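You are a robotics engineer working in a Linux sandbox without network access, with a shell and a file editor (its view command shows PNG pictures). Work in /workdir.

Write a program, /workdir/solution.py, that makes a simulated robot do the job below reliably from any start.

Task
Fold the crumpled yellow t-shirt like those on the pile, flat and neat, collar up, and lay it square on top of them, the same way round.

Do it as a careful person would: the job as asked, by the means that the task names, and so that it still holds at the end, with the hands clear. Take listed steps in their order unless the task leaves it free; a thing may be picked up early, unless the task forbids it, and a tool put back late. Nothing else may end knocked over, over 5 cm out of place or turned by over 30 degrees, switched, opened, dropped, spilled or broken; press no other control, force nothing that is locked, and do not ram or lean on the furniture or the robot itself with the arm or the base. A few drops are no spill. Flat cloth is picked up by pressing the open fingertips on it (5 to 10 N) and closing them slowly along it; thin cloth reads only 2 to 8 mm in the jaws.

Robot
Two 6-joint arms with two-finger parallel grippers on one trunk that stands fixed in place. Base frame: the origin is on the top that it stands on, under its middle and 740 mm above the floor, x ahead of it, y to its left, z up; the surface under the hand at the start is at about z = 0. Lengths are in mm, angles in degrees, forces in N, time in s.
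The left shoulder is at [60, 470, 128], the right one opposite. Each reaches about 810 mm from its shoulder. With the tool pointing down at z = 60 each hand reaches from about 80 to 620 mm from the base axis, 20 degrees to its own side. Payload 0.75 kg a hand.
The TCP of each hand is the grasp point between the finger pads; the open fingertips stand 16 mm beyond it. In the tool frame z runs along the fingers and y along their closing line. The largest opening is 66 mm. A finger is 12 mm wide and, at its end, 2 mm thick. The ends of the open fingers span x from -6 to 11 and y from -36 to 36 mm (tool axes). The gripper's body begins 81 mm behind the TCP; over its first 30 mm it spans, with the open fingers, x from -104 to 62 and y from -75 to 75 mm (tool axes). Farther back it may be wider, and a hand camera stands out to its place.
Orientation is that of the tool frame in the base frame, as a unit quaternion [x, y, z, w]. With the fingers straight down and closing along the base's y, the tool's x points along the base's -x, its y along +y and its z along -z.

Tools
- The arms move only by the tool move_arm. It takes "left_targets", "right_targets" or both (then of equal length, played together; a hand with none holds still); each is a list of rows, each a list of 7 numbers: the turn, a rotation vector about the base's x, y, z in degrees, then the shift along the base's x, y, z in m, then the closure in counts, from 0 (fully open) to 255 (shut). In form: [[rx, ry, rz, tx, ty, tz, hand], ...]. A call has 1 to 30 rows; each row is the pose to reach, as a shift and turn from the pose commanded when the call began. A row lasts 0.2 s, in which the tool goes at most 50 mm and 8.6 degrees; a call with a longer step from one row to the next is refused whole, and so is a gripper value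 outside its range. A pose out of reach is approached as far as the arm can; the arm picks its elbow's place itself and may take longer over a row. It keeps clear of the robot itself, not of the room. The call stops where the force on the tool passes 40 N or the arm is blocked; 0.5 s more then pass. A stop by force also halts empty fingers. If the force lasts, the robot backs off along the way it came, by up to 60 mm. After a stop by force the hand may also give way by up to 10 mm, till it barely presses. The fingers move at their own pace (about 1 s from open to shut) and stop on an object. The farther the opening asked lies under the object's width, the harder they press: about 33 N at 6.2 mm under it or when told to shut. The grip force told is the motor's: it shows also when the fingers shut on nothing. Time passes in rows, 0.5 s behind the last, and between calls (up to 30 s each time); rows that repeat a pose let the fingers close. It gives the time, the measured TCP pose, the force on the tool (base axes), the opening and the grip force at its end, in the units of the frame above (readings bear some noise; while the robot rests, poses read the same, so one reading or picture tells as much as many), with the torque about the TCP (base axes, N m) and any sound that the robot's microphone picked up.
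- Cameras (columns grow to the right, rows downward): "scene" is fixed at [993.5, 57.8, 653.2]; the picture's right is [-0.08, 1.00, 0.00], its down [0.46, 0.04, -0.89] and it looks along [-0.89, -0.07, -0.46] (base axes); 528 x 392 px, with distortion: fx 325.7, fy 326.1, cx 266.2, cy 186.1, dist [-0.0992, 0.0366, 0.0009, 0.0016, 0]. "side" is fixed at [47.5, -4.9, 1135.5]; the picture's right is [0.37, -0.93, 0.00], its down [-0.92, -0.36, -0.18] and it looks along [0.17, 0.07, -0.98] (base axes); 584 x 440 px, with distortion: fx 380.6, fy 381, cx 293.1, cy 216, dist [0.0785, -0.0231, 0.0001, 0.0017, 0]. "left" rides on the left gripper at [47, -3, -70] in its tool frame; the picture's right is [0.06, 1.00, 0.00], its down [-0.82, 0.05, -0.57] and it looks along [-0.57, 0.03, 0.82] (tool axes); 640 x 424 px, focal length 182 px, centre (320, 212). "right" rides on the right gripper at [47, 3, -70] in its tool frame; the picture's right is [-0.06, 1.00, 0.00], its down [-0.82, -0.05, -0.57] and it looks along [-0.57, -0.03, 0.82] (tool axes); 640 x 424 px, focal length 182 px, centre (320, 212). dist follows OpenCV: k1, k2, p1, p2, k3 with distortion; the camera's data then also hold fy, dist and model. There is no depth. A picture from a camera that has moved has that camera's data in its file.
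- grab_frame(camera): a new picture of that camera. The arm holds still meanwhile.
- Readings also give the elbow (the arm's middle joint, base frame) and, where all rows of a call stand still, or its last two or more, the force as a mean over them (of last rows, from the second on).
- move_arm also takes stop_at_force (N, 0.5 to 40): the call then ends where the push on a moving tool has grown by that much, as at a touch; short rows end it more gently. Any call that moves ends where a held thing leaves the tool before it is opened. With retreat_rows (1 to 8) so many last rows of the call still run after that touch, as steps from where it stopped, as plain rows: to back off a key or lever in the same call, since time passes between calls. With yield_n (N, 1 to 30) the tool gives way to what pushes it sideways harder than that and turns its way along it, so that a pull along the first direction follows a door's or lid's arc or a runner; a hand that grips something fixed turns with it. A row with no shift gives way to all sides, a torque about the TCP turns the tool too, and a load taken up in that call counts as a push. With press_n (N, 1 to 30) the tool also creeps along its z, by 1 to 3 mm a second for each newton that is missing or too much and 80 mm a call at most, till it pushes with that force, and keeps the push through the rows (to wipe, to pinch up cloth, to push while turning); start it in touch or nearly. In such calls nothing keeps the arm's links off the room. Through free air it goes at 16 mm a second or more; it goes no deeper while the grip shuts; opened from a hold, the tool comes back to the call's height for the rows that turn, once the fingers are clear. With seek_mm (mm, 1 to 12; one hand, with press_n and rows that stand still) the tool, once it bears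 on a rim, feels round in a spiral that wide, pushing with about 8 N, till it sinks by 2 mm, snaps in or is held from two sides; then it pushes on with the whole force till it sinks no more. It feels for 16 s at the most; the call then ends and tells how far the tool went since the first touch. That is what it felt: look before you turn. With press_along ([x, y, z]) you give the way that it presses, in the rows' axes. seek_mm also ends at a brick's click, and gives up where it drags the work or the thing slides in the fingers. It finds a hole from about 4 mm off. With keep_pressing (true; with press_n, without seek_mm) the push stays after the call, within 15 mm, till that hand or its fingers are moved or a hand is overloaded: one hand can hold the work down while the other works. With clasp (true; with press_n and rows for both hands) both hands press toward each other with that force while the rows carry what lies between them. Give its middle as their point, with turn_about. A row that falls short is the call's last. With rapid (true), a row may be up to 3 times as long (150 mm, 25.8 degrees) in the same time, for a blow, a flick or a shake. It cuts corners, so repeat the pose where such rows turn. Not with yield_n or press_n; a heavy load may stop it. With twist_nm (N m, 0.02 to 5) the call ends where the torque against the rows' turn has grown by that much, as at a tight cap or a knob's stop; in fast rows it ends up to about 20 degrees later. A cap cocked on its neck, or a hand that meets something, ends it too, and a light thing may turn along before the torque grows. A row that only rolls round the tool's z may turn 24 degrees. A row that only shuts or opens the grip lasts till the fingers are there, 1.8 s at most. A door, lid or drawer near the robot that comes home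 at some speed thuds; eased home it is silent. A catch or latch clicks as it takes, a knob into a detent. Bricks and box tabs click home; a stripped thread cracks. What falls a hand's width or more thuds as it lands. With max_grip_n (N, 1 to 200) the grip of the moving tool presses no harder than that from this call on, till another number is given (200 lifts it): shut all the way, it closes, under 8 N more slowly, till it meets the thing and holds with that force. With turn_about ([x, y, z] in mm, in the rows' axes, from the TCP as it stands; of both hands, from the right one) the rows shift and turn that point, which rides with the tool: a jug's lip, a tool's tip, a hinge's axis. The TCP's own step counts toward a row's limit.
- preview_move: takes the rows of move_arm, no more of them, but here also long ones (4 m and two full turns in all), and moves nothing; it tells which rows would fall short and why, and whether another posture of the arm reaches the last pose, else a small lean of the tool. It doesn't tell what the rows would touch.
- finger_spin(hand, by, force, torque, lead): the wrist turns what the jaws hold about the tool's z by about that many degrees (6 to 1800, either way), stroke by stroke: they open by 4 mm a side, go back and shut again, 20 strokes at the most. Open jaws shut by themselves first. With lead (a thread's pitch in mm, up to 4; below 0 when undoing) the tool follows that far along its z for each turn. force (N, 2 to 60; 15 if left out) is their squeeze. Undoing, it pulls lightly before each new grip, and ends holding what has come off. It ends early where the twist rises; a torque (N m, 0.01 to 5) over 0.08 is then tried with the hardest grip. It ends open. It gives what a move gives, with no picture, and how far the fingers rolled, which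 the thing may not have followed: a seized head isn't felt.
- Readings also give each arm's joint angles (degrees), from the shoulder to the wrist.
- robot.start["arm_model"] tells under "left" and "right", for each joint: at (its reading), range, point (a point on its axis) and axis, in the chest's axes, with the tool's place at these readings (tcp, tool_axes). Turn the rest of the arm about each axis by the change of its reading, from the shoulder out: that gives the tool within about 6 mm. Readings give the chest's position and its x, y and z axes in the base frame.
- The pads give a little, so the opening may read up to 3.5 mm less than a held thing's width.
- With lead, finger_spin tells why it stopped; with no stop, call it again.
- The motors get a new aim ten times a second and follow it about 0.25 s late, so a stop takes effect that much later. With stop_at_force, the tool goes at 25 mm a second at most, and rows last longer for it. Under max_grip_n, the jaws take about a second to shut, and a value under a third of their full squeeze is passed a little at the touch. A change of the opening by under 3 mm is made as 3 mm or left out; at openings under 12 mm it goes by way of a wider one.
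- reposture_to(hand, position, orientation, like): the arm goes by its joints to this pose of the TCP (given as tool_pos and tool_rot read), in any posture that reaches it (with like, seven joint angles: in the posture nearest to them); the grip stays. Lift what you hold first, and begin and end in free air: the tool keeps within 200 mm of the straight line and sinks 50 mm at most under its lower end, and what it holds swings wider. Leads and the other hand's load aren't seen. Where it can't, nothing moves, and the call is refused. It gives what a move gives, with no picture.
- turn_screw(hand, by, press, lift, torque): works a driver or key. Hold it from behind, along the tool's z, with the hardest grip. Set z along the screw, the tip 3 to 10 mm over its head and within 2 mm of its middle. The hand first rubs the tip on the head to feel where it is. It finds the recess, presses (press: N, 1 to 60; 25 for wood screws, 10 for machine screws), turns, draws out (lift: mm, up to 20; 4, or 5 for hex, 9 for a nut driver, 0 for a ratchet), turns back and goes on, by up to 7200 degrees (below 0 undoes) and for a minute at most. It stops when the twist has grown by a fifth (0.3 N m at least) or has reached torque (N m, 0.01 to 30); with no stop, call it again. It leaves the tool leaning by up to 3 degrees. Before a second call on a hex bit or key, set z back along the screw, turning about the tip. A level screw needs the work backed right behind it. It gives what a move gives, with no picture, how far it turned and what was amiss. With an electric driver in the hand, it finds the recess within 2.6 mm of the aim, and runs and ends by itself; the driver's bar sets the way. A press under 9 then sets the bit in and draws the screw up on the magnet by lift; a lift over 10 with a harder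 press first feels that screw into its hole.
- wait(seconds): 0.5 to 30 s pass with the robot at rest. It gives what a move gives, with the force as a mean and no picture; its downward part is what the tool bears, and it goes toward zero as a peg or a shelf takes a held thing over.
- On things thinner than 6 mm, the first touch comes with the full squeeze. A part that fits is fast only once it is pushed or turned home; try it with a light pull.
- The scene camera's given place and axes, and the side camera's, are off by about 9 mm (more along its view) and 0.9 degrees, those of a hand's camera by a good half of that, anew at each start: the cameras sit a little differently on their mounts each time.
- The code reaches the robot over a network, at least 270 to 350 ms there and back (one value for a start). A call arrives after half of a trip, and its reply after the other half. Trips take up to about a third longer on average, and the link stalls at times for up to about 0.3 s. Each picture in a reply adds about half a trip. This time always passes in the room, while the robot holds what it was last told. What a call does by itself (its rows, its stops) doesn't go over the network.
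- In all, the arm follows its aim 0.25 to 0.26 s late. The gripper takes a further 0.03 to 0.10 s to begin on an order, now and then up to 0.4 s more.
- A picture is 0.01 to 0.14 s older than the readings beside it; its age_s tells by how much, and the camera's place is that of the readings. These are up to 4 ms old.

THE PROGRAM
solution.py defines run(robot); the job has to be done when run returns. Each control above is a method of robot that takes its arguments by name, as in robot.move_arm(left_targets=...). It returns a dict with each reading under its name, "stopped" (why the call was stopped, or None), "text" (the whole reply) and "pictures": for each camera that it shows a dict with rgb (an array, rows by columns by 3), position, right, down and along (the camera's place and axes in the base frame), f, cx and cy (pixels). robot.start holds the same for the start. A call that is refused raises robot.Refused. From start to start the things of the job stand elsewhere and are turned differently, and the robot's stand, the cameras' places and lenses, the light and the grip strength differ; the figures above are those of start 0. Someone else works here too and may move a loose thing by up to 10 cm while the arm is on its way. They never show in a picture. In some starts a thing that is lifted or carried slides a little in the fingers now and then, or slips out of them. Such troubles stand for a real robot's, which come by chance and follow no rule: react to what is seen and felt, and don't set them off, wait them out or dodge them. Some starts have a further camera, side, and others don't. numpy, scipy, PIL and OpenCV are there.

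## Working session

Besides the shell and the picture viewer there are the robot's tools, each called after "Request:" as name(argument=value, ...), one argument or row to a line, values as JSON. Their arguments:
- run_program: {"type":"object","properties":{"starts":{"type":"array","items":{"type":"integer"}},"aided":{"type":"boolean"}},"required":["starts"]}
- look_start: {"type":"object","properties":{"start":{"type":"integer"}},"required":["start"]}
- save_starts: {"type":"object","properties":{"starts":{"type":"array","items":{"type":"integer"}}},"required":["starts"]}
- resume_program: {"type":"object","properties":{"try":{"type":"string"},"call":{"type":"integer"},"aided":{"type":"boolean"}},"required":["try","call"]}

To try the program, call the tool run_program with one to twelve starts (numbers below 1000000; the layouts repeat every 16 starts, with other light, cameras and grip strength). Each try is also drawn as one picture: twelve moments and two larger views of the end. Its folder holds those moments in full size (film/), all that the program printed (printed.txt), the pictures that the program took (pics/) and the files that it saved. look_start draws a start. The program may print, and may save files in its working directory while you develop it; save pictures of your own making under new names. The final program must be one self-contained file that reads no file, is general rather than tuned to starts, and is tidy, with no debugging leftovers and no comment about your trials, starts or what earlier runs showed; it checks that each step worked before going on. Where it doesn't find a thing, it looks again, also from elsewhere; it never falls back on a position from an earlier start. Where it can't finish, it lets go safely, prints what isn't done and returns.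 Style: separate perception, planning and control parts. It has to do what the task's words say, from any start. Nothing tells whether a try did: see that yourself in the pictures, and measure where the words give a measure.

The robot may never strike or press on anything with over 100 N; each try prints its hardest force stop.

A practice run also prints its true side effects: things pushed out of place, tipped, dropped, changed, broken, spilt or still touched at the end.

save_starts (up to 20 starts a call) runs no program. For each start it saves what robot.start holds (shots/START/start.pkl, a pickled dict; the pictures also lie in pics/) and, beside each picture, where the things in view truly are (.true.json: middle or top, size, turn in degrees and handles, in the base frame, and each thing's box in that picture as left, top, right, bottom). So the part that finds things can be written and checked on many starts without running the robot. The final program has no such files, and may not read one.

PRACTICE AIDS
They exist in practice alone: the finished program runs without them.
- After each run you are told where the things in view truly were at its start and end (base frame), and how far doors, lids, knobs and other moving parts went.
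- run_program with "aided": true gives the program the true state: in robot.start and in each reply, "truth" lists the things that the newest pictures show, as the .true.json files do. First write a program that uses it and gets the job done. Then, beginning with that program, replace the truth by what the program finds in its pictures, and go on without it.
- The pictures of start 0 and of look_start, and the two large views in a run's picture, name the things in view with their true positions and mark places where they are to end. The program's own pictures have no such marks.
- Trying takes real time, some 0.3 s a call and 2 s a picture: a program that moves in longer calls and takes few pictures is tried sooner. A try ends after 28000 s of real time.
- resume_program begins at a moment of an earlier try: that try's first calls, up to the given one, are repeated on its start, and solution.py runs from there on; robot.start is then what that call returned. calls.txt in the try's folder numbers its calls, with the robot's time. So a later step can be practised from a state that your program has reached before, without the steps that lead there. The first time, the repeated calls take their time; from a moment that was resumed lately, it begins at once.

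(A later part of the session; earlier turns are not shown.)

```bash
cd /workdir; cat src/c_shape.py src/d_arm.py
```

```text
# ======================================================================================
# Perception: shirts
# ======================================================================================

# The shirt's pattern: u runs across from its middle line, v along from its hem.
HALF_WIDTH, SHIRT_LENGTH, COLLAR_PEAK = 156.0, 424.0, 50.0


def neckline(u):
    """How far the pattern's top edge lies beyond the collar's two peaks."""
    return np.where(np.abs(u) < COLLAR_PEAK, 12 * ((u / COLLAR_PEAK) ** 2 - 1), -0.55 * (np.abs(u) - COLLAR_PEAK))


class Spot:
    """A place on the cloth's edge, the heading into the cloth, and the share of a disc round it that is cloth."""

    def __init__(self, place, inward, share=0.5):
        self.place, self.inward, self.share = np.asarray(place, float), inward, share

    def inset(self, depth):
        return self.place + depth * unit(self.inward)


class Shirt:
    """A shirt's shape in a top view."""

    CORNER_RADIUS = 32

    def __init__(self, view, colour):
        self.view, self.mask = view, view.garment(colour)
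        if area(self.mask) < 8000:
            raise Setback(f"the {colour} shirt is not in view")
        self.points, self.border = GRID[self.mask], outline(self.mask)

    def corner_at(self, place):
        near = self.points[length(self.points - place) < self.CORNER_RADIUS]
        return Spot(place, heading(near.mean(axis=0) - place), len(near) / disc(self.CORNER_RADIUS).sum())

    def corners(self):
        """The tips of the outline."""
        kernel = disc(self.CORNER_RADIUS).astype(np.float32)
        share = sample(cv2.filter2D(self.mask.astype(np.float32), -1, kernel / kernel.sum()), self.border)
        tips = (share == ndimage.minimum_filter1d(share, 31, mode="wrap")) & (share < max(0.42, share.min() + 0.02))
        return [self.corner_at(place) for place in self.border[tips]]

    def corners_off_collar(self):
        """The tips without the collar's peaks, between which the outline dips as the neckline does."""
        corners, outside = self.corners(), distances(self.mask)
        peaks = [first for first, second in permutations(corners, 2)
                 if abs(length(first.place - second.place) - 2 * COLLAR_PEAK) < 14
                 and 4 < sample(outside, [(first.place + second.place) / 2])[0] < 16]
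        return [corner for corner in corners if corner not in peaks]

    def cut(self, frame, axis, where):
        local = frame.local(self.points)
        line = local[np.abs(local[:, 1 - axis] - where) <= 4, axis]
        if len(line) < 6:
            raise Setback("the shirt is not where it was laid")
        return np.percentile(line, [0.5, 99.5]) + (-1, 1)

    def sides(self, frame, v):
        """Least and greatest u of the cloth at a v."""
        return self.cut(frame, 0, v)

    def ends(self, frame, u):
        """Least and greatest v of the cloth at a u."""
        return self.cut(frame, 1, u)

    def bulge(self, frame, first, last):
        """How far the cloth's sides stray from straight lines over a stretch of v."""
        places = np.linspace(first, last, 20)
        sides = np.array([self.sides(frame, v) for v in places])
        return np.abs(sides - np.vander(places, 2) @ np.polyfit(places, sides, 1)).max()

    def squared(self, frame, first, last):
        """The frame set along the middle of the cloth's sides over a stretch of v, and on its near end."""
        places = np.linspace(first, last, 12)
        for _ in range(2):
            slope, offset = np.polyfit(places, [self.sides(frame, v).mean() for v in places], 1)
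            frame = Frame(frame.at(offset, 0), frame.axis + np.degrees(np.arctan(slope)))
        return Frame(frame.at(0, np.median([self.ends(frame, u)[0] for u in range(-45, 46, 15)])), frame.axis)

    def band(self):
        """The blue band at the foot of the print."""
        return largest(shrunk(self.view.blue & self.mask, 2))

    def collar_heading(self):
        """Heading from the print's blue band past its green mountain to the collar; None if they do not show."""
        band = self.band()
        if area(band) < 300:
            return None
        points, mountain = GRID[band], self.view.green & self.mask & grown(band, 40)
        across = np.linalg.eigh(np.cov(points.T))[1][:, 0]
        ahead = GRID[mountain if mountain.any() else self.mask].mean(axis=0) - points.mean(axis=0)
        return heading(across * np.sign(across @ ahead))

    def shows_print(self):
        return area(shrunk((self.view.red | self.view.blue | self.view.green) & shrunk(self.mask, 6), 2)) > 600

    def reach_of_red(self):
        """How far red cloth that lies under this shirt shows beyond it."""
        labels, _ = ndimage.label(shrunk(self.view.red & ~self.mask, 2))
        beside = np.isin(labels, labels[(labels > 0) & grown(self.mask, 10)])
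        return distances(self.mask)[beside].max(initial=0)

    def neck(self, frame, side=0):
        """Where the neckline fits the cloth's far end: midway between the collar's peaks, or the peak on one side."""
        border, places = frame.local(self.border), np.arange(-170.0, 171, 2)
        border = border[border[:, 1] > border[:, 1].max() - 110]
        far = np.array([border[np.abs(border[:, 0] - u) < 1.5, 1].max(initial=-999) for u in places])
        fits = []
        for middle in places[np.abs(places) < 50]:
            near = np.abs(places - middle - 54 * side) <= (44 if side else 72)
            u = places[near] - middle
            for slope in np.linspace(-0.3, 0.3, 21):
                rest = far[near] - neckline(u) - slope * (u - side * COLLAR_PEAK)
                level = np.median(rest)
                fits.append((np.minimum(np.abs(rest - level), 8).mean(), middle + side * COLLAR_PEAK, level))
        misfit, u, v = min(fits)
        if misfit > 3.4:
            raise Setback("the collar does not show at the shirt's far end")
        return np.array([u, v])

    def is_hem(self, first, second):
        """Whether the edge between two points, the first on the left, is straight and has a row of stitches."""
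        half = length(first - second) / 2
        frame = Frame((first + second) / 2, heading(first - second) - 90)
        across, depths = np.linspace(30 - half, half - 30, 40), np.arange(-30.0, 70)
        across = across[sample(grown(self.view.dark, 8).astype(np.float32), frame.at(across, 5)) < 0.5]
        cloth = sample(self.mask.astype(np.float32), frame.at(across[:, None], depths)) > 0.5
        if len(across) < 20 or cloth[:, 50:].mean() < 0.95 or cloth[:, :10].mean() > 0.05:
            return False
        edge = depths[np.argmax(cloth, axis=1)]
        smooth = np.polyval(np.polyfit(across, edge, 2), across)
        shades = sample(self.view.light, frame.at(across[:, None], smooth[:, None] + np.arange(4, 31)))
        shades = np.median(shades, axis=0)
        stitches = max(min(shades[:row - 2].max(), shades[row + 5:].max()) - shades[row] for row in range(5, 13))
        return np.percentile(np.abs(edge - smooth), 95) < 3.5 and stitches > 0.02

    def hem(self):
        """The two corners of the hem, or None."""
        pairs = [(first, second) for first, second in permutations(self.corners(), 2)
                 if 278 < length(first.place - second.place) < 335 and self.is_hem(first.place, second.place)]
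        return min(pairs, key=lambda pair: pair[0].share + pair[1].share, default=None)

    def far_corners(self, frame):
        local = frame.local(self.points)
        far = local[:, 1] > local[:, 1].max() - 110
        return [self.corner_at(self.points[far][np.argmax(local[far] @ (side, 1))]) for side in (-1, 1)]

    def near_hem(self, frame):
        """The near corners of a shirt draped from the frame's origin, if its print stands upright; or None."""
        collar = self.collar_heading()
        if collar is None or abs(wrap(collar - frame.axis)) > 30:
            return None
        return self.far_corners(Frame(frame.origin, frame.axis + 180))

    def rolled_hem(self, frame):
        """The far corners of a shirt draped from the frame's origin, if it ends straight and body-wide; or None."""
        if frame.local(self.points)[:, 1].max() < 265:
            return None
        sides = np.array([self.sides(frame, v) for v in (150, 200, 250)])
        if np.abs(np.ptp(sides, axis=1) - 2 * HALF_WIDTH + 12).max() > 36:
            return None
        ends = [self.ends(frame, sides.mean() + u)[1] for u in (-100, 0, 100)]
        return self.far_corners(frame) if min(ends) > 265 and np.ptp(ends) < 55 else None


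class Packet:
    """A folded shirt on the pile: its frame lies in its middle and points to its collar."""

    def __init__(self, shirt, top):
        self.shirt, self.top = shirt, top
        axis = shirt.collar_heading()
        if axis is None:
            raise Setback("the print does not show on top of the pile")
        frame = Frame(shirt.points.mean(axis=0), axis)
        reach = 0.3 * np.ptp(frame.local(shirt.points)[:, 1])
        frame = shirt.squared(frame, -reach, reach)
        low, high = np.percentile(frame.local(shirt.points), [0.2, 99.8], axis=0)
        self.frame, self.size = Frame(frame.at(*(low + high) / 2), frame.axis), high - low + CELL
        self.fill = area(shirt.mask) / np.prod(self.size)
        self.band_length = np.ptp(frame.local(GRID[shirt.band()])[:, 0])


def top_of_pile(overview, closeup, colour):
    """The packet of a colour, from a fixed camera that shows some of it and a hand's camera right above it.

    The hand's camera is turned, and the packet raised, until the fabric's edges agree in both pictures."""
    far, near = TopView(overview, 0.0), TopView(closeup, 0.0).fabric(colour)
    edge = far.fabric(colour)
    edge = GRID[grown(edge, 2) & ~shrunk(edge, 2) & shrunk(far.seen, 8)]
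    if area(near) < 8000 or not len(edge):
        raise Setback(f"the {colour} shirt does not show on the pile")
    outside = cv2.GaussianBlur(distances(near) - distances(~near), (0, 0), 1)
    eye, lens = overview.position(), closeup.position()

    def misfit(guess):
        points = eye + (np.c_[edge, np.zeros(len(edge))] - eye) * (1 - guess[3] / eye[2])
        rays = Rotation.from_rotvec(guess[:3], degrees=True).inv().apply(points - lens)
        return np.r_[sample(outside, lens - rays * lens[2] / rays[:, 2:]), guess[:3]]

    fit = least_squares(misfit, np.zeros(4), x_scale=(1, 1, 1, 10))
    fit = least_squares(misfit, fit.x, x_scale=(1, 1, 1, 10), loss="soft_l1", f_scale=2)
    if np.median(np.abs(fit.fun)) > 4:
        raise Setback(f"the two pictures of the {colour} shirt do not agree")
    closeup.correction[:3] = fit.x[:3]
    # The outline lies about half a folded shirt's thickness under the top.
    return Packet(Shirt(TopView(closeup, fit.x[3] + 4), colour), top=fit.x[3] + 14)


def open_fingertips(rgb):
    """Pixels of the left and the right fingertip in a hand's picture of the yellow shirt."""
    rgb = cv2.GaussianBlur(rgb.astype(np.float32), (0, 0), 1)
    most, least = rgb.max(axis=2), rgb.min(axis=2)
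    middle = rgb.shape[1] // 2
    cloth = np.percentile(most[160:215, middle - 40:middle + 40], 75)
    grey = (most < 0.5 * cloth) & (most - least < 0.12 * cloth)
    tips = []
    for side in (-1, 1):
        finger = np.zeros_like(grey)
        finger[140:240, middle + side * 70 - 45:middle + side * 70 + 45] = True
        finger = grown(largest(shrunk(finger & grey, 4)), 4)
        if finger.sum() < 300:
            return None
        finger &= most < np.percentile(most[finger], 75) + 0.1 * cloth
        rows, columns = np.nonzero(grown(largest(shrunk(finger, 2)), 2))
        foremost = np.argsort(rows + side * columns)[:12]
        tips.append((columns[foremost].mean(), rows[foremost].mean()))
    return np.array(tips)


def band_edge(rgb, side):
    """How far from midway between the open fingertips, towards one side of the picture, the print's blue band begins.

    None if it does not show."""
    tips = open_fingertips(rgb)
    if tips is None:
        return None
    across, places = np.diff(tips, axis=0)[0] / (OPEN + 2), np.arange(-30, 32, 0.5)
    found = []
    for ahead in range(-2, 15):
        pixels = tips.mean(axis=0) + side * places[:, None] * across + ahead * across[::-1] * (-1, 1)
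        red, _, blue = (ndimage.map_coordinates(colour, pixels.T[::-1], output=float, order=1)
                        for colour in np.moveaxis(rgb, -1, 0))
        hue = ndimage.gaussian_filter1d((blue - red) / (blue + red + 1), 1.5)
        yellow, bluest = np.median(hue[:30]), np.max(hue * (blue > 0.3 * red.max()) - (blue <= 0.3 * red.max()))
        edge = np.argmax(hue > (yellow + bluest) / 2)
        if edge > 6 and bluest > yellow + 0.25 and blue[edge:edge + 10].min() > 0.25 * red.max():
            found.append((ahead, places[edge]))
    return np.polyfit(*np.transpose(found[:8]), 1)[1] if len(found) >= 5 else None


class Eyes:
    """Takes the pictures. A fixed camera is calibrated by its first one."""

    def __init__(self, robot):
        self.robot = robot
        self.fixed = [name for name in ("side", "scene") if name in robot.start["pictures"]]
        self.corrections = {}

    def photo(self, name):
        photo = Photo(self.robot.grab_frame(camera=name)["pictures"][name])
        if name in self.corrections:
            photo.correction = self.corrections[name]
        elif name in self.fixed:
            photo.calibrate()
            self.corrections[name] = photo.correction
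        return photo

    def search(self, colour, height):
        """The first photo that shows a shirt of a colour, and the shirt in it."""
        for name in (*self.fixed, *HANDS):
            try:
                photo = self.photo(name)
                return photo, Shirt(TopView(photo, height), colour)
            except Setback:
                continue
        raise Setback(f"no camera shows the {colour} shirt")

    def shirt(self, height=4.0):
        return self.search("yellow", height)[1]


# ======================================================================================
# Planning: how the arms can stand
# ======================================================================================
# A hand's state is (x, y, z, yaw, lean x, lean y, opening): the place of its fingertips, the
# heading across which they close, and how far and which way they are swung out of the vertical.

PLACE, YAW, LEAN, OPENING = slice(0, 3), 3, slice(4, 6), 6
SHOULDER = {LEFT: np.array([60.0, 470, 128]), RIGHT: np.array([60.0, -470, 128])}
UPPER_ARM, FOREARM, WRIST_TO_TCP, WRIST_REACH = 306.0, 300.0, 200.0, 594.0
TIP, OPEN, POST_RADIUS = 16.0, 66.0, 18.0
# Balls (x, y, z, radius) that cover a gripper, in its tool frame.
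HAND_BALLS = np.array([[0, 0, -12, 22], [0, 0, -55, 36], [0, 42, -100, 38], [0, -42, -100, 38],
                       [-70, 0, -102, 33], [30, 0, -95, 36], [0, 0, -150, 42], [0, 0, -200, 45.0]])
BALL_RADII = np.r_[HAND_BALLS[:, 3], [38.0] * 6]
MARGIN = 20.0
LEAN_CHANGES = np.array([(x, y) for x in range(-90, 91, 5) for y in range(-90, 91, 5) if np.hypot(x, y) <= 90])


def bearing(hand, point):
    """Heading from a hand's shoulder to a point."""
    return heading(np.asarray(point)[:2] - SHOULDER[hand][:2])


def tip_offset(axes, opening):
    """From the TCP to the middle of the fingertips, at the height of their lowest edge."""
    offset = TIP * axes[..., 2] + 2.5 * axes[..., 0]
    offset[..., 2] -= 8.5 * np.abs(axes[..., 2, 0]) + opening / 2 * np.abs(axes[..., 2, 1])
    return offset


def attitude(axes, near):
    """Yaw, near a heading, and lean of a hand with these tool axes."""
    lean = heading([-axes[2, 2], length(axes[:2, 2])]) * unit(heading(axes[:, 2]))
    closing = Rotation.from_rotvec([-lean[1], lean[0], 0], degrees=True).apply(axes[:, 1])
    return near + wrap(heading(closing) - 90 - near), lean


def turned(hand, state, yaw=0.0, pitch=0.0, roll=0.0):
    """Yaw and lean of a hand that is turned from a state: about the vertical, about the level line across
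    which it closes (the finger on its +y side goes up), and about its closing line (it tilts farther)."""
    turn = Rotation.from_euler("ZXY", [state[YAW] + yaw, pitch, -roll], degrees=True)
    turn = turn * Rotation.from_euler("z", -state[YAW], degrees=True)
    return attitude((turn * Stances(hand, state).rotation[0]).as_matrix(), state[YAW])


class Stances:
    """Poses of one arm for a number of hand states."""

    def __init__(self, hand, states):
        self.states = states = np.atleast_2d(states)
        swing = Rotation.from_rotvec(np.c_[states[:, 5], -states[:, 4], np.zeros(len(states))], degrees=True)
        self.rotation = swing * Rotation.from_euler("ZY", np.c_[states[:, YAW], [180] * len(states)], degrees=True)
        axes = self.rotation.as_matrix()
        fingers = axes[..., 2]
        self.tcp = states[:, PLACE] - tip_offset(axes, states[:, OPENING])
        wrist = self.tcp - WRIST_TO_TCP * fingers - SHOULDER[hand]
        span, out = length(wrist), length(wrist[:, :2])
        stoop = np.arctan2(out, wrist[:, 2]) - np.arccos(
            np.clip((UPPER_ARM ** 2 + span ** 2 - FOREARM ** 2) / (2 * UPPER_ARM * span), -1, 1))
        ahead = wrist[:, :2] / out[:, None]
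        elbow = UPPER_ARM * np.c_[ahead * np.sin(stoop)[:, None], np.cos(stoop)]
        forearm = (wrist - elbow) / FOREARM
        under = np.c_[ahead * forearm[:, 2:], -(ahead * forearm[:, :2]).sum(1)]
        along, down, aside = ((fingers * axis).sum(1) for axis in (forearm, under, np.cross(forearm, under)))
        self.reachable = ((span <= WRIST_REACH) & (out > 90) & (ahead[:, 0] > -0.15) & (stoop < np.radians(78))
                          & (along > np.cos(np.radians(118))) & (down + 0.5 * np.abs(aside) > 0.08))
        gripper = self.tcp[:, None] + np.einsum("nij,bj->nbi", axes, HAND_BALLS[:, :3])
        self.balls = np.concatenate([gripper, SHOULDER[hand] + np.linspace(elbow, wrist, 6, False, axis=1)], axis=1)

    def clear(self, room):
        """Which of them keep off the table and the room, and in front of the camera post."""
        from_post = np.hypot(np.maximum(self.balls[..., 0], 0), self.balls[..., 1])
        return (((from_post - BALL_RADII).min(1) > POST_RADIUS + MARGIN)
                & ((room.distance(self.balls) - BALL_RADII).min(1) > MARGIN)
                & ((self.balls[:, 1:, 2] - BALL_RADII[1:]).min(1) > 6))


def gaps(first, second):
    """Least gap between two arms, for each pairing of their sets of balls."""
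    distances = cdist(first.reshape(-1, 3), second.reshape(-1, 3)).reshape(*first.shape[:2], *second.shape[:2])
    return (distances - BALL_RADII[:, None, None] - BALL_RADII).min(axis=(1, 3))


def cheapest(offers, resting, room):
    """Of the offered {hand: (states, costs)}, the cheapest that the arms can take together."""
    balls = {hand: Stances(hand, state).balls for hand, state in resting.items()}
    costs, states = {hand: np.zeros(1) for hand in resting}, {}
    for hand, (offered, cost) in offers.items():
        stances = Stances(hand, offered)
        good = np.nonzero(stances.reachable & stances.clear(room))[0]
        if not len(good):
            raise Setback(f"the {hand} hand cannot reach {np.round(offered[0, PLACE])}")
        good = good[np.argsort(cost[good])]
        balls[hand], costs[hand], states[hand] = stances.balls[good], cost[good], offered[good]
    for count in (1, 40, 200):
        total = costs[LEFT][:count, None] + costs[RIGHT][:count]
        total[gaps(balls[LEFT][:count], balls[RIGHT][:count]) < MARGIN] = np.inf
        if np.isfinite(total.min()):
            best = dict(zip(HANDS, np.unravel_index(np.argmin(total), total.shape)))
            return {hand: states[hand][best[hand]] for hand in offers}
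    raise Setback("the hands would get in each other's way")


def leaning(wanted, before, resting, room):
    """The wanted states, leaned as far as reach and clearance demand."""
    offers = {}
    for hand, state in wanted.items():
        states = np.tile(state, (len(LEAN_CHANGES), 1))
        states[:, LEAN] += LEAN_CHANGES
        offers[hand] = states, length(LEAN_CHANGES) ** 2 + 3 * length(states[:, LEAN] - before[hand][LEAN])
    return cheapest(offers, resting, room)


def pinch_offers(hand, point, closing, opening, strictness, tilt):
    """States in which both fingertips touch down at a point, near a closing heading and a tilt, with their costs."""
    ahead = bearing(hand, point)
    yaws, tilts = (grid.ravel() for grid in np.meshgrid(closing - 90 + np.arange(0, 360, 5), np.arange(-28, 53, 4)))
    yaws = ahead + wrap(yaws - ahead)
    states = np.c_[np.tile(point, (len(yaws), 1)), yaws, tilts[:, None] * unit(yaws).T, [opening] * len(yaws)]
    costs = strictness * wrap(yaws + 90 - closing, 180) ** 2 + (tilts - tilt) ** 2 + 0.12 * (yaws - ahead) ** 2
    within = np.abs(yaws - ahead) <= 120
    return states[within], costs[within]
```

```bash
cd /workdir; cat src/e_plan.py src/f_ctl.py
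```

```text
# ======================================================================================
# Planning: where to take the shirt and how to move it
# ======================================================================================

class Goal:
    """A waypoint of one hand's fingertips; what is left out stays as it is."""

    def __init__(self, place=(None,) * 3, yaw=None, lean=(None,) * 2, opening=None, rows=1):
        self.values = [*place, yaw, *lean, opening]
        self.rows = rows

    def after(self, state, trim):
        """The state at this waypoint; the trim is added to the place that it gives."""
        return np.array([old if new is None else new + extra
                         for old, new, extra in zip_longest(state, self.values, trim, fillvalue=0)], float)


# A pinch: how far inside the edge, how wide, how far under the surface it aims, the least thickness that
# it should catch, how much its direction matters, how much farther in it is tried the next time, and
# how far each hand is best tilted.
Pinch = namedtuple("Pinch", "inset opening depth least strictness creep tilts", defaults=[{LEFT: 0, RIGHT: 0}])
HEAP_PINCH = Pinch(inset=8, opening=30, depth=3, least=1.3, strictness=1.0, creep=10)
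CORNER_PINCH = Pinch(inset=12, opening=34, depth=3, least=1.3, strictness=0.6, creep=10)
PILE_PINCH = Pinch(inset=0, opening=44, depth=-3, least=2.0, strictness=0.3, creep=0)
HEM_PINCH = Pinch(inset=0, opening=34, depth=5, least=1.3, strictness=0.2, creep=6)
FOLD_PINCH = Pinch(inset=20, opening=44, depth=5, least=2.6, strictness=2.0, creep=0)
CREASE_PINCH = Pinch(inset=0, opening=66, depth=9, least=4.5, strictness=20.0, creep=0, tilts={LEFT: 42.5, RIGHT: 28})

# A drape: the hands end on the frame's origin, coming from so far along it, with so much cloth hanging.
Drape = namedtuple("Drape", "frame travel hang landing")
OPENING_DRAPE = Drape(Frame((495, 115), 180), travel=337, hang=338, landing=14)

PARK = {LEFT: (300, 540, 220), RIGHT: (300, -540, 220)}
LIFT = 15.0             # how high a hand rises right after a pinch
TUCK_LEAN = 25.0        # how far the hands lean as they lay a fold down
STRETCH = 18.0          # how much longer than the cloth a fold line is aimed, to keep it taut
ROLL_IN = 8.0           # how far the first fold draws inward while the second is made
FLARE = 16.0            # how much the strip widens as it is doubled
STRIP_THICKNESS = 4.5
BAND_TO_CREASE = 31.0   # from the print's blue band to where the strip is doubled
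FIRST_TOUCH = 13.0      # how far short of the crease the hands first come down
FLAP_HOLD = 53.0        # how far inside the strip's edges the hands take it
LEAST_SPAN = 56.0       # how close they can stand then
TAUT = 3.0              # how far each pulls the crease outward
# Routes of the crease over the pile: way to go, height, and the hands' pitch and roll. The doubled strip
# hangs before the pile, comes down on it from the collar's end on, and has its ridge brushed down.
HANGING = [(255, 228, 35, 7)]
LANDING = [[(252, 195, 30, 7)], [(212, 180, 22, 7)], [(135, 117, 8, 3)], [(57, 54, -5, 0)],
           [(42, 42, -8, 0), (23, 20, -10, 0)]]
PEELING = [(50, 64, -5, 0), (125, 145, 8, 3), (185, 228, 28, 7), *HANGING]
BRUSHING = [(10, 23, -12, 0), (-11, 26, -15, 0), (-11, 80, -15, 0), (130, 130, 0, 0)]


def flat_drape(pile):
    """The drape that lays the shirt out for folding: beside the pile, its collar away from the robot."""
    hem = np.array([106, np.clip(pile.shirt.points[:, 1].max() + HALF_WIDTH + 50, 20, 110)])
    return Drape(Frame(hem, heading((527, 135) - hem)), travel=432, hang=410, landing=8)


def lookout_path(place):
    """To where the right hand's camera looks down on a place."""
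    return [Goal((place[0] + 15, place[1], 340), 0, (-15, 0), OPEN)]


def corners_to_hang_by(shirt, turn_over):
    """Sharp corners on the left come first; those on the right turn the shirt over."""
    if turn_over:
        return sorted(shirt.corners(), key=lambda corner: corner.place[1])
    return sorted(shirt.corners(), key=lambda corner: corner.share + 0.0012 * length(corner.place - SHOULDER[LEFT][:2]))


def spot_to_unstack_by(shirt, pile):
    """A place well inside both the shirt and the pile, near the collar; None if the shirt does not lie on the pile."""
    points = GRID[shrunk(shirt.mask & pile.shirt.mask, 30)]
    return Spot(points[np.argmin(length(points - pile.frame.at(0, 55)))], pile.frame.axis) if len(points) else None


def corners_to_open_by(shirt, hold):
    """The corners far from where the shirt hung. That on the collar's side comes first, for it is the other sleeve."""
    collar = shirt.collar_heading()
    pull = np.zeros(2) if collar is None else 0.6 * unit(collar)
    corners = [corner for corner in shirt.corners() if length(corner.place - hold) > 400]
    return sorted(corners, key=lambda corner: -length(corner.place - hold) - corner.place @ pull)


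def corners_to_change_to(shirt, holds):
    """(hand, corner) for the corners that hung low; sharp ones far from the other hand's hold come first."""
    merits = {}
    for corner in shirt.corners_off_collar():
        depth = OPENING_DRAPE.frame.local(corner.place)[1]
        for hand, other in permutations(HANDS) if depth > 130 else ():
            merits[hand, corner] = length(corner.place - holds[other]) + 0.3 * depth - 500 * corner.share
    return sorted(merits, key=merits.get, reverse=True)


def hem_spots(hem):
    """Where each hand takes the hem."""
    left, right = sorted(hem, key=lambda corner: -corner.place[1])
    inward = heading(left.place - right.place) - 90
    inward += 180 * (unit(inward) @ (unit(left.inward) + unit(right.inward)) < 0)
    return {LEFT: Spot(left.inset(16), inward), RIGHT: Spot(right.inset(16), inward)}


def hanging_paths(start):
    """The left hand lets the shirt hang free, then lays it in a line across the table."""
    top = np.array([370, -10, 570])
    rise = [Goal(start + (0, 0, 20)), Goal((*(0.6 * start + 0.4 * top)[:2], 280), bearing(LEFT, start), (0, 0)),
            Goal(top, bearing(LEFT, top))]
    return rise, [Goal((370, -15, 510)), Goal((350, 260, 280), -45), Goal((335, 480, 80)), Goal((330, 540, 25))]


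def draping_paths(drape, states, span, yaws=None):
    """Both hands raise the cloth between them, then lower it while they move away from where it lands."""
    frame, top = drape.frame, drape.hang + 55
    left, right = states[LEFT][:2], states[RIGHT][:2]
    turn = wrap(frame.axis + 90 - heading(left - right), 180)
    halfway = Frame(((left + right) / 2 + frame.at(0, drape.travel)) / 2, frame.axis - turn / 2)
    descent = (1, drape.hang + 15), (0.8, 0.9 * drape.hang), (0.12, 60), (0, drape.landing)
    rise, fall = {}, {}
    for hand in HANDS:
        u = frame.side(hand) * span / 2
        yaw = yaws[hand] if yaws else 0.8 * bearing(hand, frame.at(u, drape.travel / 2))
        rise[hand] = [Goal((*halfway.at(0.96 * u, 0), 0.68 * top), (yaw + states[hand][YAW]) / 2, (0, 0)),
                      Goal((*frame.at(u, drape.travel), top), yaw)]
        fall[hand] = [Goal((*frame.at(u, share * drape.travel), height)) for share, height in descent]
    return rise, fall


def flat_frame(shirt, bed):
    """The frame of a shirt that lies flat: from the middle of its hem to that of its collar."""
    frame = shirt.squared(bed, 30, 120)
    hem, neck = frame.at(shirt.sides(frame, 45).mean(), 0), bed.at(*shirt.neck(bed))
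    if length(neck - hem) < SHIRT_LENGTH - 50 or abs(np.ptp(shirt.sides(frame, 100)) - 2 * HALF_WIDTH) > 35:
        raise Setback("the shirt does not lie flat")
    return Frame(hem, heading(neck - hem))


def fold_line(shirt, frame, side, half_width, first):
    """For tucking one side under: the spots that the hands take, where they end, and the way to the middle."""
    far, near = np.sort(side * shirt.sides(frame, 45))
    neck = side * shirt.neck(frame, side)[0] - COLLAR_PEAK
    if first:
        at_hem, start = (near + far) / 2 + half_width + ROLL_IN / 2, 0
        at_shoulder = shoulder_end = neck + half_width + ROLL_IN
    else:
        at_hem, start = (near - HALF_WIDTH + far + 3 * half_width + ROLL_IN / 2) / 2, shirt.ends(frame, -50 * side)[0]
        full_width = np.min(side * shirt.sides(frame, 340)) + 2 * half_width + ROLL_IN
        at_shoulder = neck + half_width + np.clip((full_width - neck - half_width) / 2, 0, 7)
        shoulder_end = max(at_shoulder, full_width)
    hem = frame.at(side * at_hem, shirt.ends(frame, side * at_hem)[0])
    shoulder = frame.at(side * at_shoulder, shirt.ends(frame, side * at_shoulder)[1])
    along = frame.at(side * shoulder_end, SHIRT_LENGTH) - frame.at(side * at_hem, 0)
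    line = Frame(frame.at(side * at_hem, start), heading(along))
    reach = SHIRT_LENGTH + neckline(half_width + ROLL_IN * first) + STRETCH
    spots = {RIGHT: Spot(hem, line.axis), LEFT: Spot(shoulder, line.axis + 180)}
    ends = {RIGHT: line.at(0, FOLD_PINCH.inset), LEFT: line.at(0, reach - FOLD_PINCH.inset)}
    return spots, ends, -side * line.basis[0]


def tucking_paths(ends, inward, states):
    """The fold line is lifted until the flap hangs, then brought back low, so that the flap is left underneath."""
    lift, lay = {}, {}
    for hand, end in ends.items():
        lift[hand] = [Goal((*end + inset * inward, height)) for inset, height in ((25, 55), (100, 125), (185, 165))]
        lay[hand] = [Goal((*end + inset * inward, height), lean=states[hand][LEAN] + share * TUCK_LEAN * inward)
                     for inset, height, share in ((190, 118, 0), (135, 108, 0), (95, 44, 0.5), (36, 38, 1), (0, 8, 1))]
    return lift, lay


def strip_flaws(shirt, frame, pile):
    """What may be amiss once both sides are tucked under, each as a share of what is allowed."""
    neck = shirt.neck(frame)
    at_hem, at_shoulders = (np.ptp(shirt.sides(frame, v)) + FLARE - pile.size[0] for v in (40, neck[1] - 80))
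    return {"the strip is not as wide as it should be": max(abs(at_hem + 1) / 16, abs(at_shoulders + 2) / 13),
            "the strip's sides are not straight": shirt.bulge(frame, 25, neck[1] - 50) / 10,
            "the collar is not in the strip's middle": abs(neck[0] - 1) / 14}


def crease_spots(shirt, frame, pile):
    """Where the hands take the strip: far enough in to hold its flaps, and a pile's length from the collar."""
    v = shirt.neck(frame)[1] - pile.size[1] - 9
    sides = shirt.sides(frame, v)
    half = max(np.ptp(sides) / 2 - FLAP_HOLD, LEAST_SPAN / 2)
    return {hand: Spot(frame.at(sides.mean() + SIDE[hand] * half, v), frame.axis - 90 * SIDE[hand]) for hand in HANDS}


def pressing_path(aim, floor, outward):
    """A hand that rests on the strip lifts clear, comes down at the aim and smooths the cloth outward as it presses."""
    return [Goal((None, None, floor + 32), rows=2), Goal(), Goal((*aim, None)), Goal(),
            Goal((None, None, floor + 2), rows=2), Goal((*aim + TAUT * outward, floor - CREASE_PINCH.depth)), Goal()]


def catch_flaws(widths):
    """What may be amiss with the thickness that each hand has caught of the strip, as a share of what is allowed."""
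    return {f"the {hand} hand did not catch the strip with its flap": abs(width - 6.4) / 1.9
            for hand, width in widths.items()}


def carrying_paths(route, bed, top, grip, axis):
    """Paths of the strip's crease, taken in the grip's states from a strip along the axis, to the bed's origin.

    The hands keep their places and attitudes towards each other, but for pulling the crease taut."""
    held = Frame((grip[LEFT][:2] + grip[RIGHT][:2]) / 2, axis)
    paths = {}
    for hand, state in grip.items():
        u, v = held.local(state[:2]) + (TAUT * SIDE[hand], 0)
        paths[hand] = [Goal((*bed.at(u, v + to_go), top + state[2] - LIFT + height),
                            *turned(hand, state, wrap(bed.axis - axis), SIDE[hand] * pitch, roll))
                       for to_go, height, pitch, roll in route]
    return paths


def better_bed(bed, shirt, pile):
    """The bed turned and shifted so that the shirt's collar end will come down on the pile's; None if it has."""
    aside = np.mean([shirt.sides(pile.frame, v) for v in (45, 55, 65)])
    beyond = np.median([shirt.ends(pile.frame, aside + u)[1] for u in range(-40, 41, 10)]) - pile.size[1] / 2
    if abs(aside) < 9 and abs(beyond) < 11:
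        return None
    turn = np.clip(heading([pile.size[1], aside]), -9, 9)
    return Frame(bed.at(0, -0.8 * np.clip(beyond, -18, 18)), bed.axis - 0.8 * turn)


def first_bed(pile):
    """Where the crease is first aimed: at the pile's near edge, but for the way that the strip settles."""
    return Frame(pile.frame.at(3, 6 - pile.size[1] / 2), pile.frame.axis + 1.5)


def packet_flaws(packet, pile):
    """What may be amiss with the folded shirt on the pile, each as a share of what is allowed."""
    shirt, frame, end = packet.shirt, packet.frame, packet.size[1] / 2
    neck = shirt.neck(frame)
    sides = np.abs([shirt.sides(pile.frame, v) for v in (-70, 0, 65)]) - pile.size[0] / 2
    ends = np.abs(np.percentile(pile.frame.local(shirt.points)[:, 1], [0.2, 99.8])) - pile.size[1] / 2
    return {"the shirt is not the pile's size": np.abs(packet.size - pile.size - 7).max() / 18,
            "the shirt's edges are off the pile's": np.abs(np.r_[sides.ravel(), ends] - 1).max() / 19,
            "the pile shows beside the shirt": shirt.reach_of_red() / 24,
            "the shirt lies askew": abs(wrap(frame.axis - pile.frame.axis)) / 6,
            "the shirt is not square": (pile.fill - packet.fill) / 0.07,
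            "the shirt is not smooth": (pile.band_length - packet.band_length) / 9,
            "a part of the shirt sticks out": max(shirt.bulge(frame, 25 - end, end - 40), end - neck[1]) / 10,
            "the collar is not in the middle": abs(neck[0]) / 15}


def fetching_paths(places):
    """Whatever hangs from the hands is carried high to the middle of the table and laid down there in a line."""
    middle = np.mean(list(places.values()), axis=0)[:2]
    return {hand: [Goal((None, None, max(place[2], 460))), Goal((*place[:2] - middle + (200, 80), 420)),
                   Goal((*place[:2] - middle + (470, 80), 25))] for hand, place in places.items()}


def lowering_paths(places, room):
    """What is held low over the bare table is lowered where it is; anything else is fetched to the middle."""
    if all(place[2] < 200 and room.distance(np.array([[*place[:2], 0]]))[0] > 40 for place in places.values()):
        return {hand: [Goal((None, None, min(place[2], 25)))] for hand, place in places.items()}
    return fetching_paths(places)


# ======================================================================================
# Control: the hands
# ======================================================================================

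ROW_SHIFT, ROW_TURN, MAX_ROWS = 49.0, 8.4, 30


def rows_along(route, pace, least):
    """Evenly timed rows along a route of {hand: state}, none longer than the pace allows."""
    states = {hand: np.array([stop[hand] for stop in route]) for hand in route[0]}
    effort = np.zeros(len(route) - 1)
    for hand in states:
        stances = Stances(hand, states[hand])
        turns = np.degrees((stances.rotation[1:] * stances.rotation[:-1].inv()).magnitude())
        effort = np.max([effort, length(np.diff(stances.tcp, axis=0)) / ROW_SHIFT, turns / ROW_TURN], axis=0)
    effort = np.r_[0, np.cumsum(effort / pace + 1e-6)]
    count = max(least, int(np.ceil(1.02 * effort[-1])))
    return [{hand: np.array([np.interp(done, effort, column) for column in states[hand].T]) for hand in states}
            for done in np.linspace(0, effort[-1], count + 1)[1:]]


class Hands:
    """Moves the two hands along fingertip paths.

    It keeps each hand's wanted state and its commanded one, which leans as far as the arm needs."""

    def __init__(self, robot):
        self.robot, self.reply = robot, robot.start
        self.room = self.pinch_room = Room()
        self.wanted, self.state = {}, {}
        for hand in HANDS:
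            self.adopt_reading(hand, 0.0 if self.reply[f"{hand}_finger_force"] > 5 else min(OPEN, self.width(hand)))

    def width(self, hand):
        return self.reply[f"{hand}_gripper_width"]

    def holds(self, hand):
        return self.state[hand][OPENING] == 0 and self.width(hand) > 0.7

    def place(self, hand):
        """Where the fingertips were told to be."""
        return self.state[hand][PLACE].copy()

    def span(self):
        return length(self.place(LEFT)[:2] - self.place(RIGHT)[:2])

    def pose(self, hand):
        """The TCP's place and the tool's axes, as read."""
        return np.array(self.reply[f"{hand}_tool_pos"]), Rotation.from_quat(self.reply[f"{hand}_tool_rot"]).as_matrix()

    def lag(self, hand):
        """How far the hand stands off its command."""
        return self.pose(hand)[0] - Stances(hand, self.state[hand]).tcp[0]

    def others(self, hands):
        return {hand: self.state[hand] for hand in HANDS if hand not in hands}

    def adopt_reading(self, hand, opening):
        position, axes = self.pose(hand)
        yaw, lean = attitude(axes, bearing(hand, position))
        self.wanted[hand] = self.state[hand] = np.r_[position + tip_offset(axes, opening), yaw, lean, opening]

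    def move(self, paths, pace=1.0, trimmed=False, rigid=False):
        """Plays {hand: [Goal, ...]} together; raises Setback if a hand is stopped or falls short.

        A trimmed move aims off by as much as the hands now stand off their commands.
        A rigid one, for small moves about a stance that has been checked, does not lean."""
        trims = {hand: trimmed * np.clip(-self.lag(hand), -15, 15) for hand in paths}
        rows, wanted = self.plan(paths, pace, trims, rigid)
        for first in range(0, len(rows), MAX_ROWS):
            self.play(rows[first:first + MAX_ROWS], rapid=pace > 1)
        self.wanted.update(wanted)

    def carry(self, paths, pace=1.0, trimmed=False):
        """A move at whose end its hands must still hold the shirt."""
        self.move(paths, pace, trimmed)
        for hand in paths:
            if not self.holds(hand):
                raise Setback(f"the shirt slipped from the {hand} hand")

    def plan(self, paths, pace, trims, rigid):
        """Rows of {hand: state}, and the states wanted at the end."""
        wanted, now = ({hand: states[hand] for hand in paths} for states in (self.wanted, self.state))
        rows = []
        for goals in zip_longest(*paths.values(), fillvalue=Goal()):
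            ends = {hand: goal.after(wanted[hand], trims[hand]) for hand, goal in zip(paths, goals)}
            parts = 1 + int(max(length(ends[hand][PLACE] - wanted[hand][PLACE]) for hand in paths) / 60)
            route = [now]
            for share in np.arange(1, parts + 1) / parts:
                between = {hand: wanted[hand] + share * (ends[hand] - wanted[hand]) for hand in paths}
                route.append(between if rigid else leaning(between, route[-1], self.others(paths), self.room))
            rows += rows_along(route, pace, max(goal.rows for goal in goals))
            wanted, now = ends, route[-1]
        return rows, wanted

    def play(self, rows, rapid):
        arguments = {"rapid": True} if rapid else {}
        for hand in rows[0]:
            start, stances = Stances(hand, self.state[hand]), Stances(hand, [row[hand] for row in rows])
            arguments[f"{hand}_targets"] = np.c_[
                (stances.rotation * start.rotation[0].inv()).as_rotvec(degrees=True), (stances.tcp - start.tcp) / 1000,
                np.clip(255 * (1 - stances.states[:, OPENING] / OPEN), 0, 255)].tolist()
        try:
            self.reply = self.robot.move_arm(**arguments)
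        except self.robot.Refused as refusal:
            raise Setback(f"a move was refused: {refusal}")
        self.state.update(rows[-1])
        self.wanted.update(rows[-1])
        astray = [hand for hand in rows[0] if length(self.lag(hand)) > 45]
        if self.reply["stopped"] or astray:
            for hand in rows[0]:
                self.adopt_reading(hand, self.state[hand][OPENING])
            raise Setback(self.reply["stopped"] or f"the {astray[0]} hand fell short")

    def pinch_states(self, spots, pinch, floor=0.0):
        return cheapest({hand: pinch_offers(hand, np.r_[spot.inset(pinch.inset), floor + 10], spot.inward + 90,
                                            pinch.opening, pinch.strictness, pinch.tilts[hand])
                         for hand, spot in spots.items()}, self.others(spots), self.pinch_room)

    def reaches(self, hand, spot, pinch):
        try:
            return bool(self.pinch_states({hand: spot}, pinch))
        except Setback:
            return False

    def approach(self, states, floor):
        """Brings the fingertips down to just above their places."""
        self.move({hand: [Goal((None, None, max(self.place(hand)[2], floor + 85))),
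                          Goal((*state[:2], floor + 85), state[YAW], state[LEAN], state[OPENING]),
                          Goal((None, None, floor + 22), rows=2)] for hand, state in states.items()}, pace=2)

    def pinch(self, spots, pinch, floor=0.0):
        """Presses the open fingertips on the cloth and closes them; again, and firmer, where they catch too little."""
        for attempt in range(3):
            states = self.pinch_states(spots, pinch, floor)
            if attempt:
                self.move({hand: [Goal(opening=pinch.opening), Goal((*state[:2], floor + 26), state[YAW], state[LEAN])]
                           for hand, state in states.items()}, pace=2)
            else:
                self.approach(states, floor)
            aims = {hand: state[:2] - 0.8 * np.clip(self.lag(hand)[:2], -8, 8) for hand, state in states.items()}
            self.move({hand: [Goal((*aim, floor - pinch.depth), rows=2), Goal(), Goal(opening=0),
                              Goal((*aim, floor + LIFT))] for hand, aim in aims.items()}, rigid=True)
            spots = {hand: spot for hand, spot in spots.items()
                     if self.width(hand) <= pinch.least and not (attempt and self.holds(hand))}
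            if not spots:
                return
            pinch = pinch._replace(inset=pinch.inset + pinch.creep, opening=min(OPEN, pinch.opening + 10),
                                   depth=pinch.depth + 4)
        raise Setback("the fingers did not catch the cloth")

    def release(self, hands=HANDS, opening=34):
        self.move({hand: [Goal(opening=opening), Goal(self.place(hand) + (0, 0, 55))] for hand in hands})

    def park(self, hands=HANDS):
        """Raises the hands, opens them and takes them out of the cameras' way."""
        paths = {}
        for hand in hands:
            place, way = self.place(hand), PARK[hand] - self.place(hand)
            if length(way) > 1:
                paths[hand] = [Goal((*place[:2] + 0.15 * way[:2], max(place[2], 150))),
                               Goal(PARK[hand], 0, (0, 0), OPEN)]
        self.move(paths, pace=1.8)

    def put_down(self):
        """Lays down whatever the hands hold and clears the table of them, as far as they can be moved."""
        holding = {hand: self.place(hand) for hand in HANDS if self.holds(hand)}
        steps = [partial(self.move, {hand: [Goal(opening=34)]}) for hand, state in self.others(holding).items()
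                 if state[OPENING] == 0]
        steps += [partial(self.park, [hand]) for hand in self.others(holding)]
        if holding:
            steps += [partial(self.move, lowering_paths(holding, self.pinch_room), 1.2), partial(self.release, holding)]
        for step in [*steps, self.park]:
            with suppress(Setback):
                step()
```

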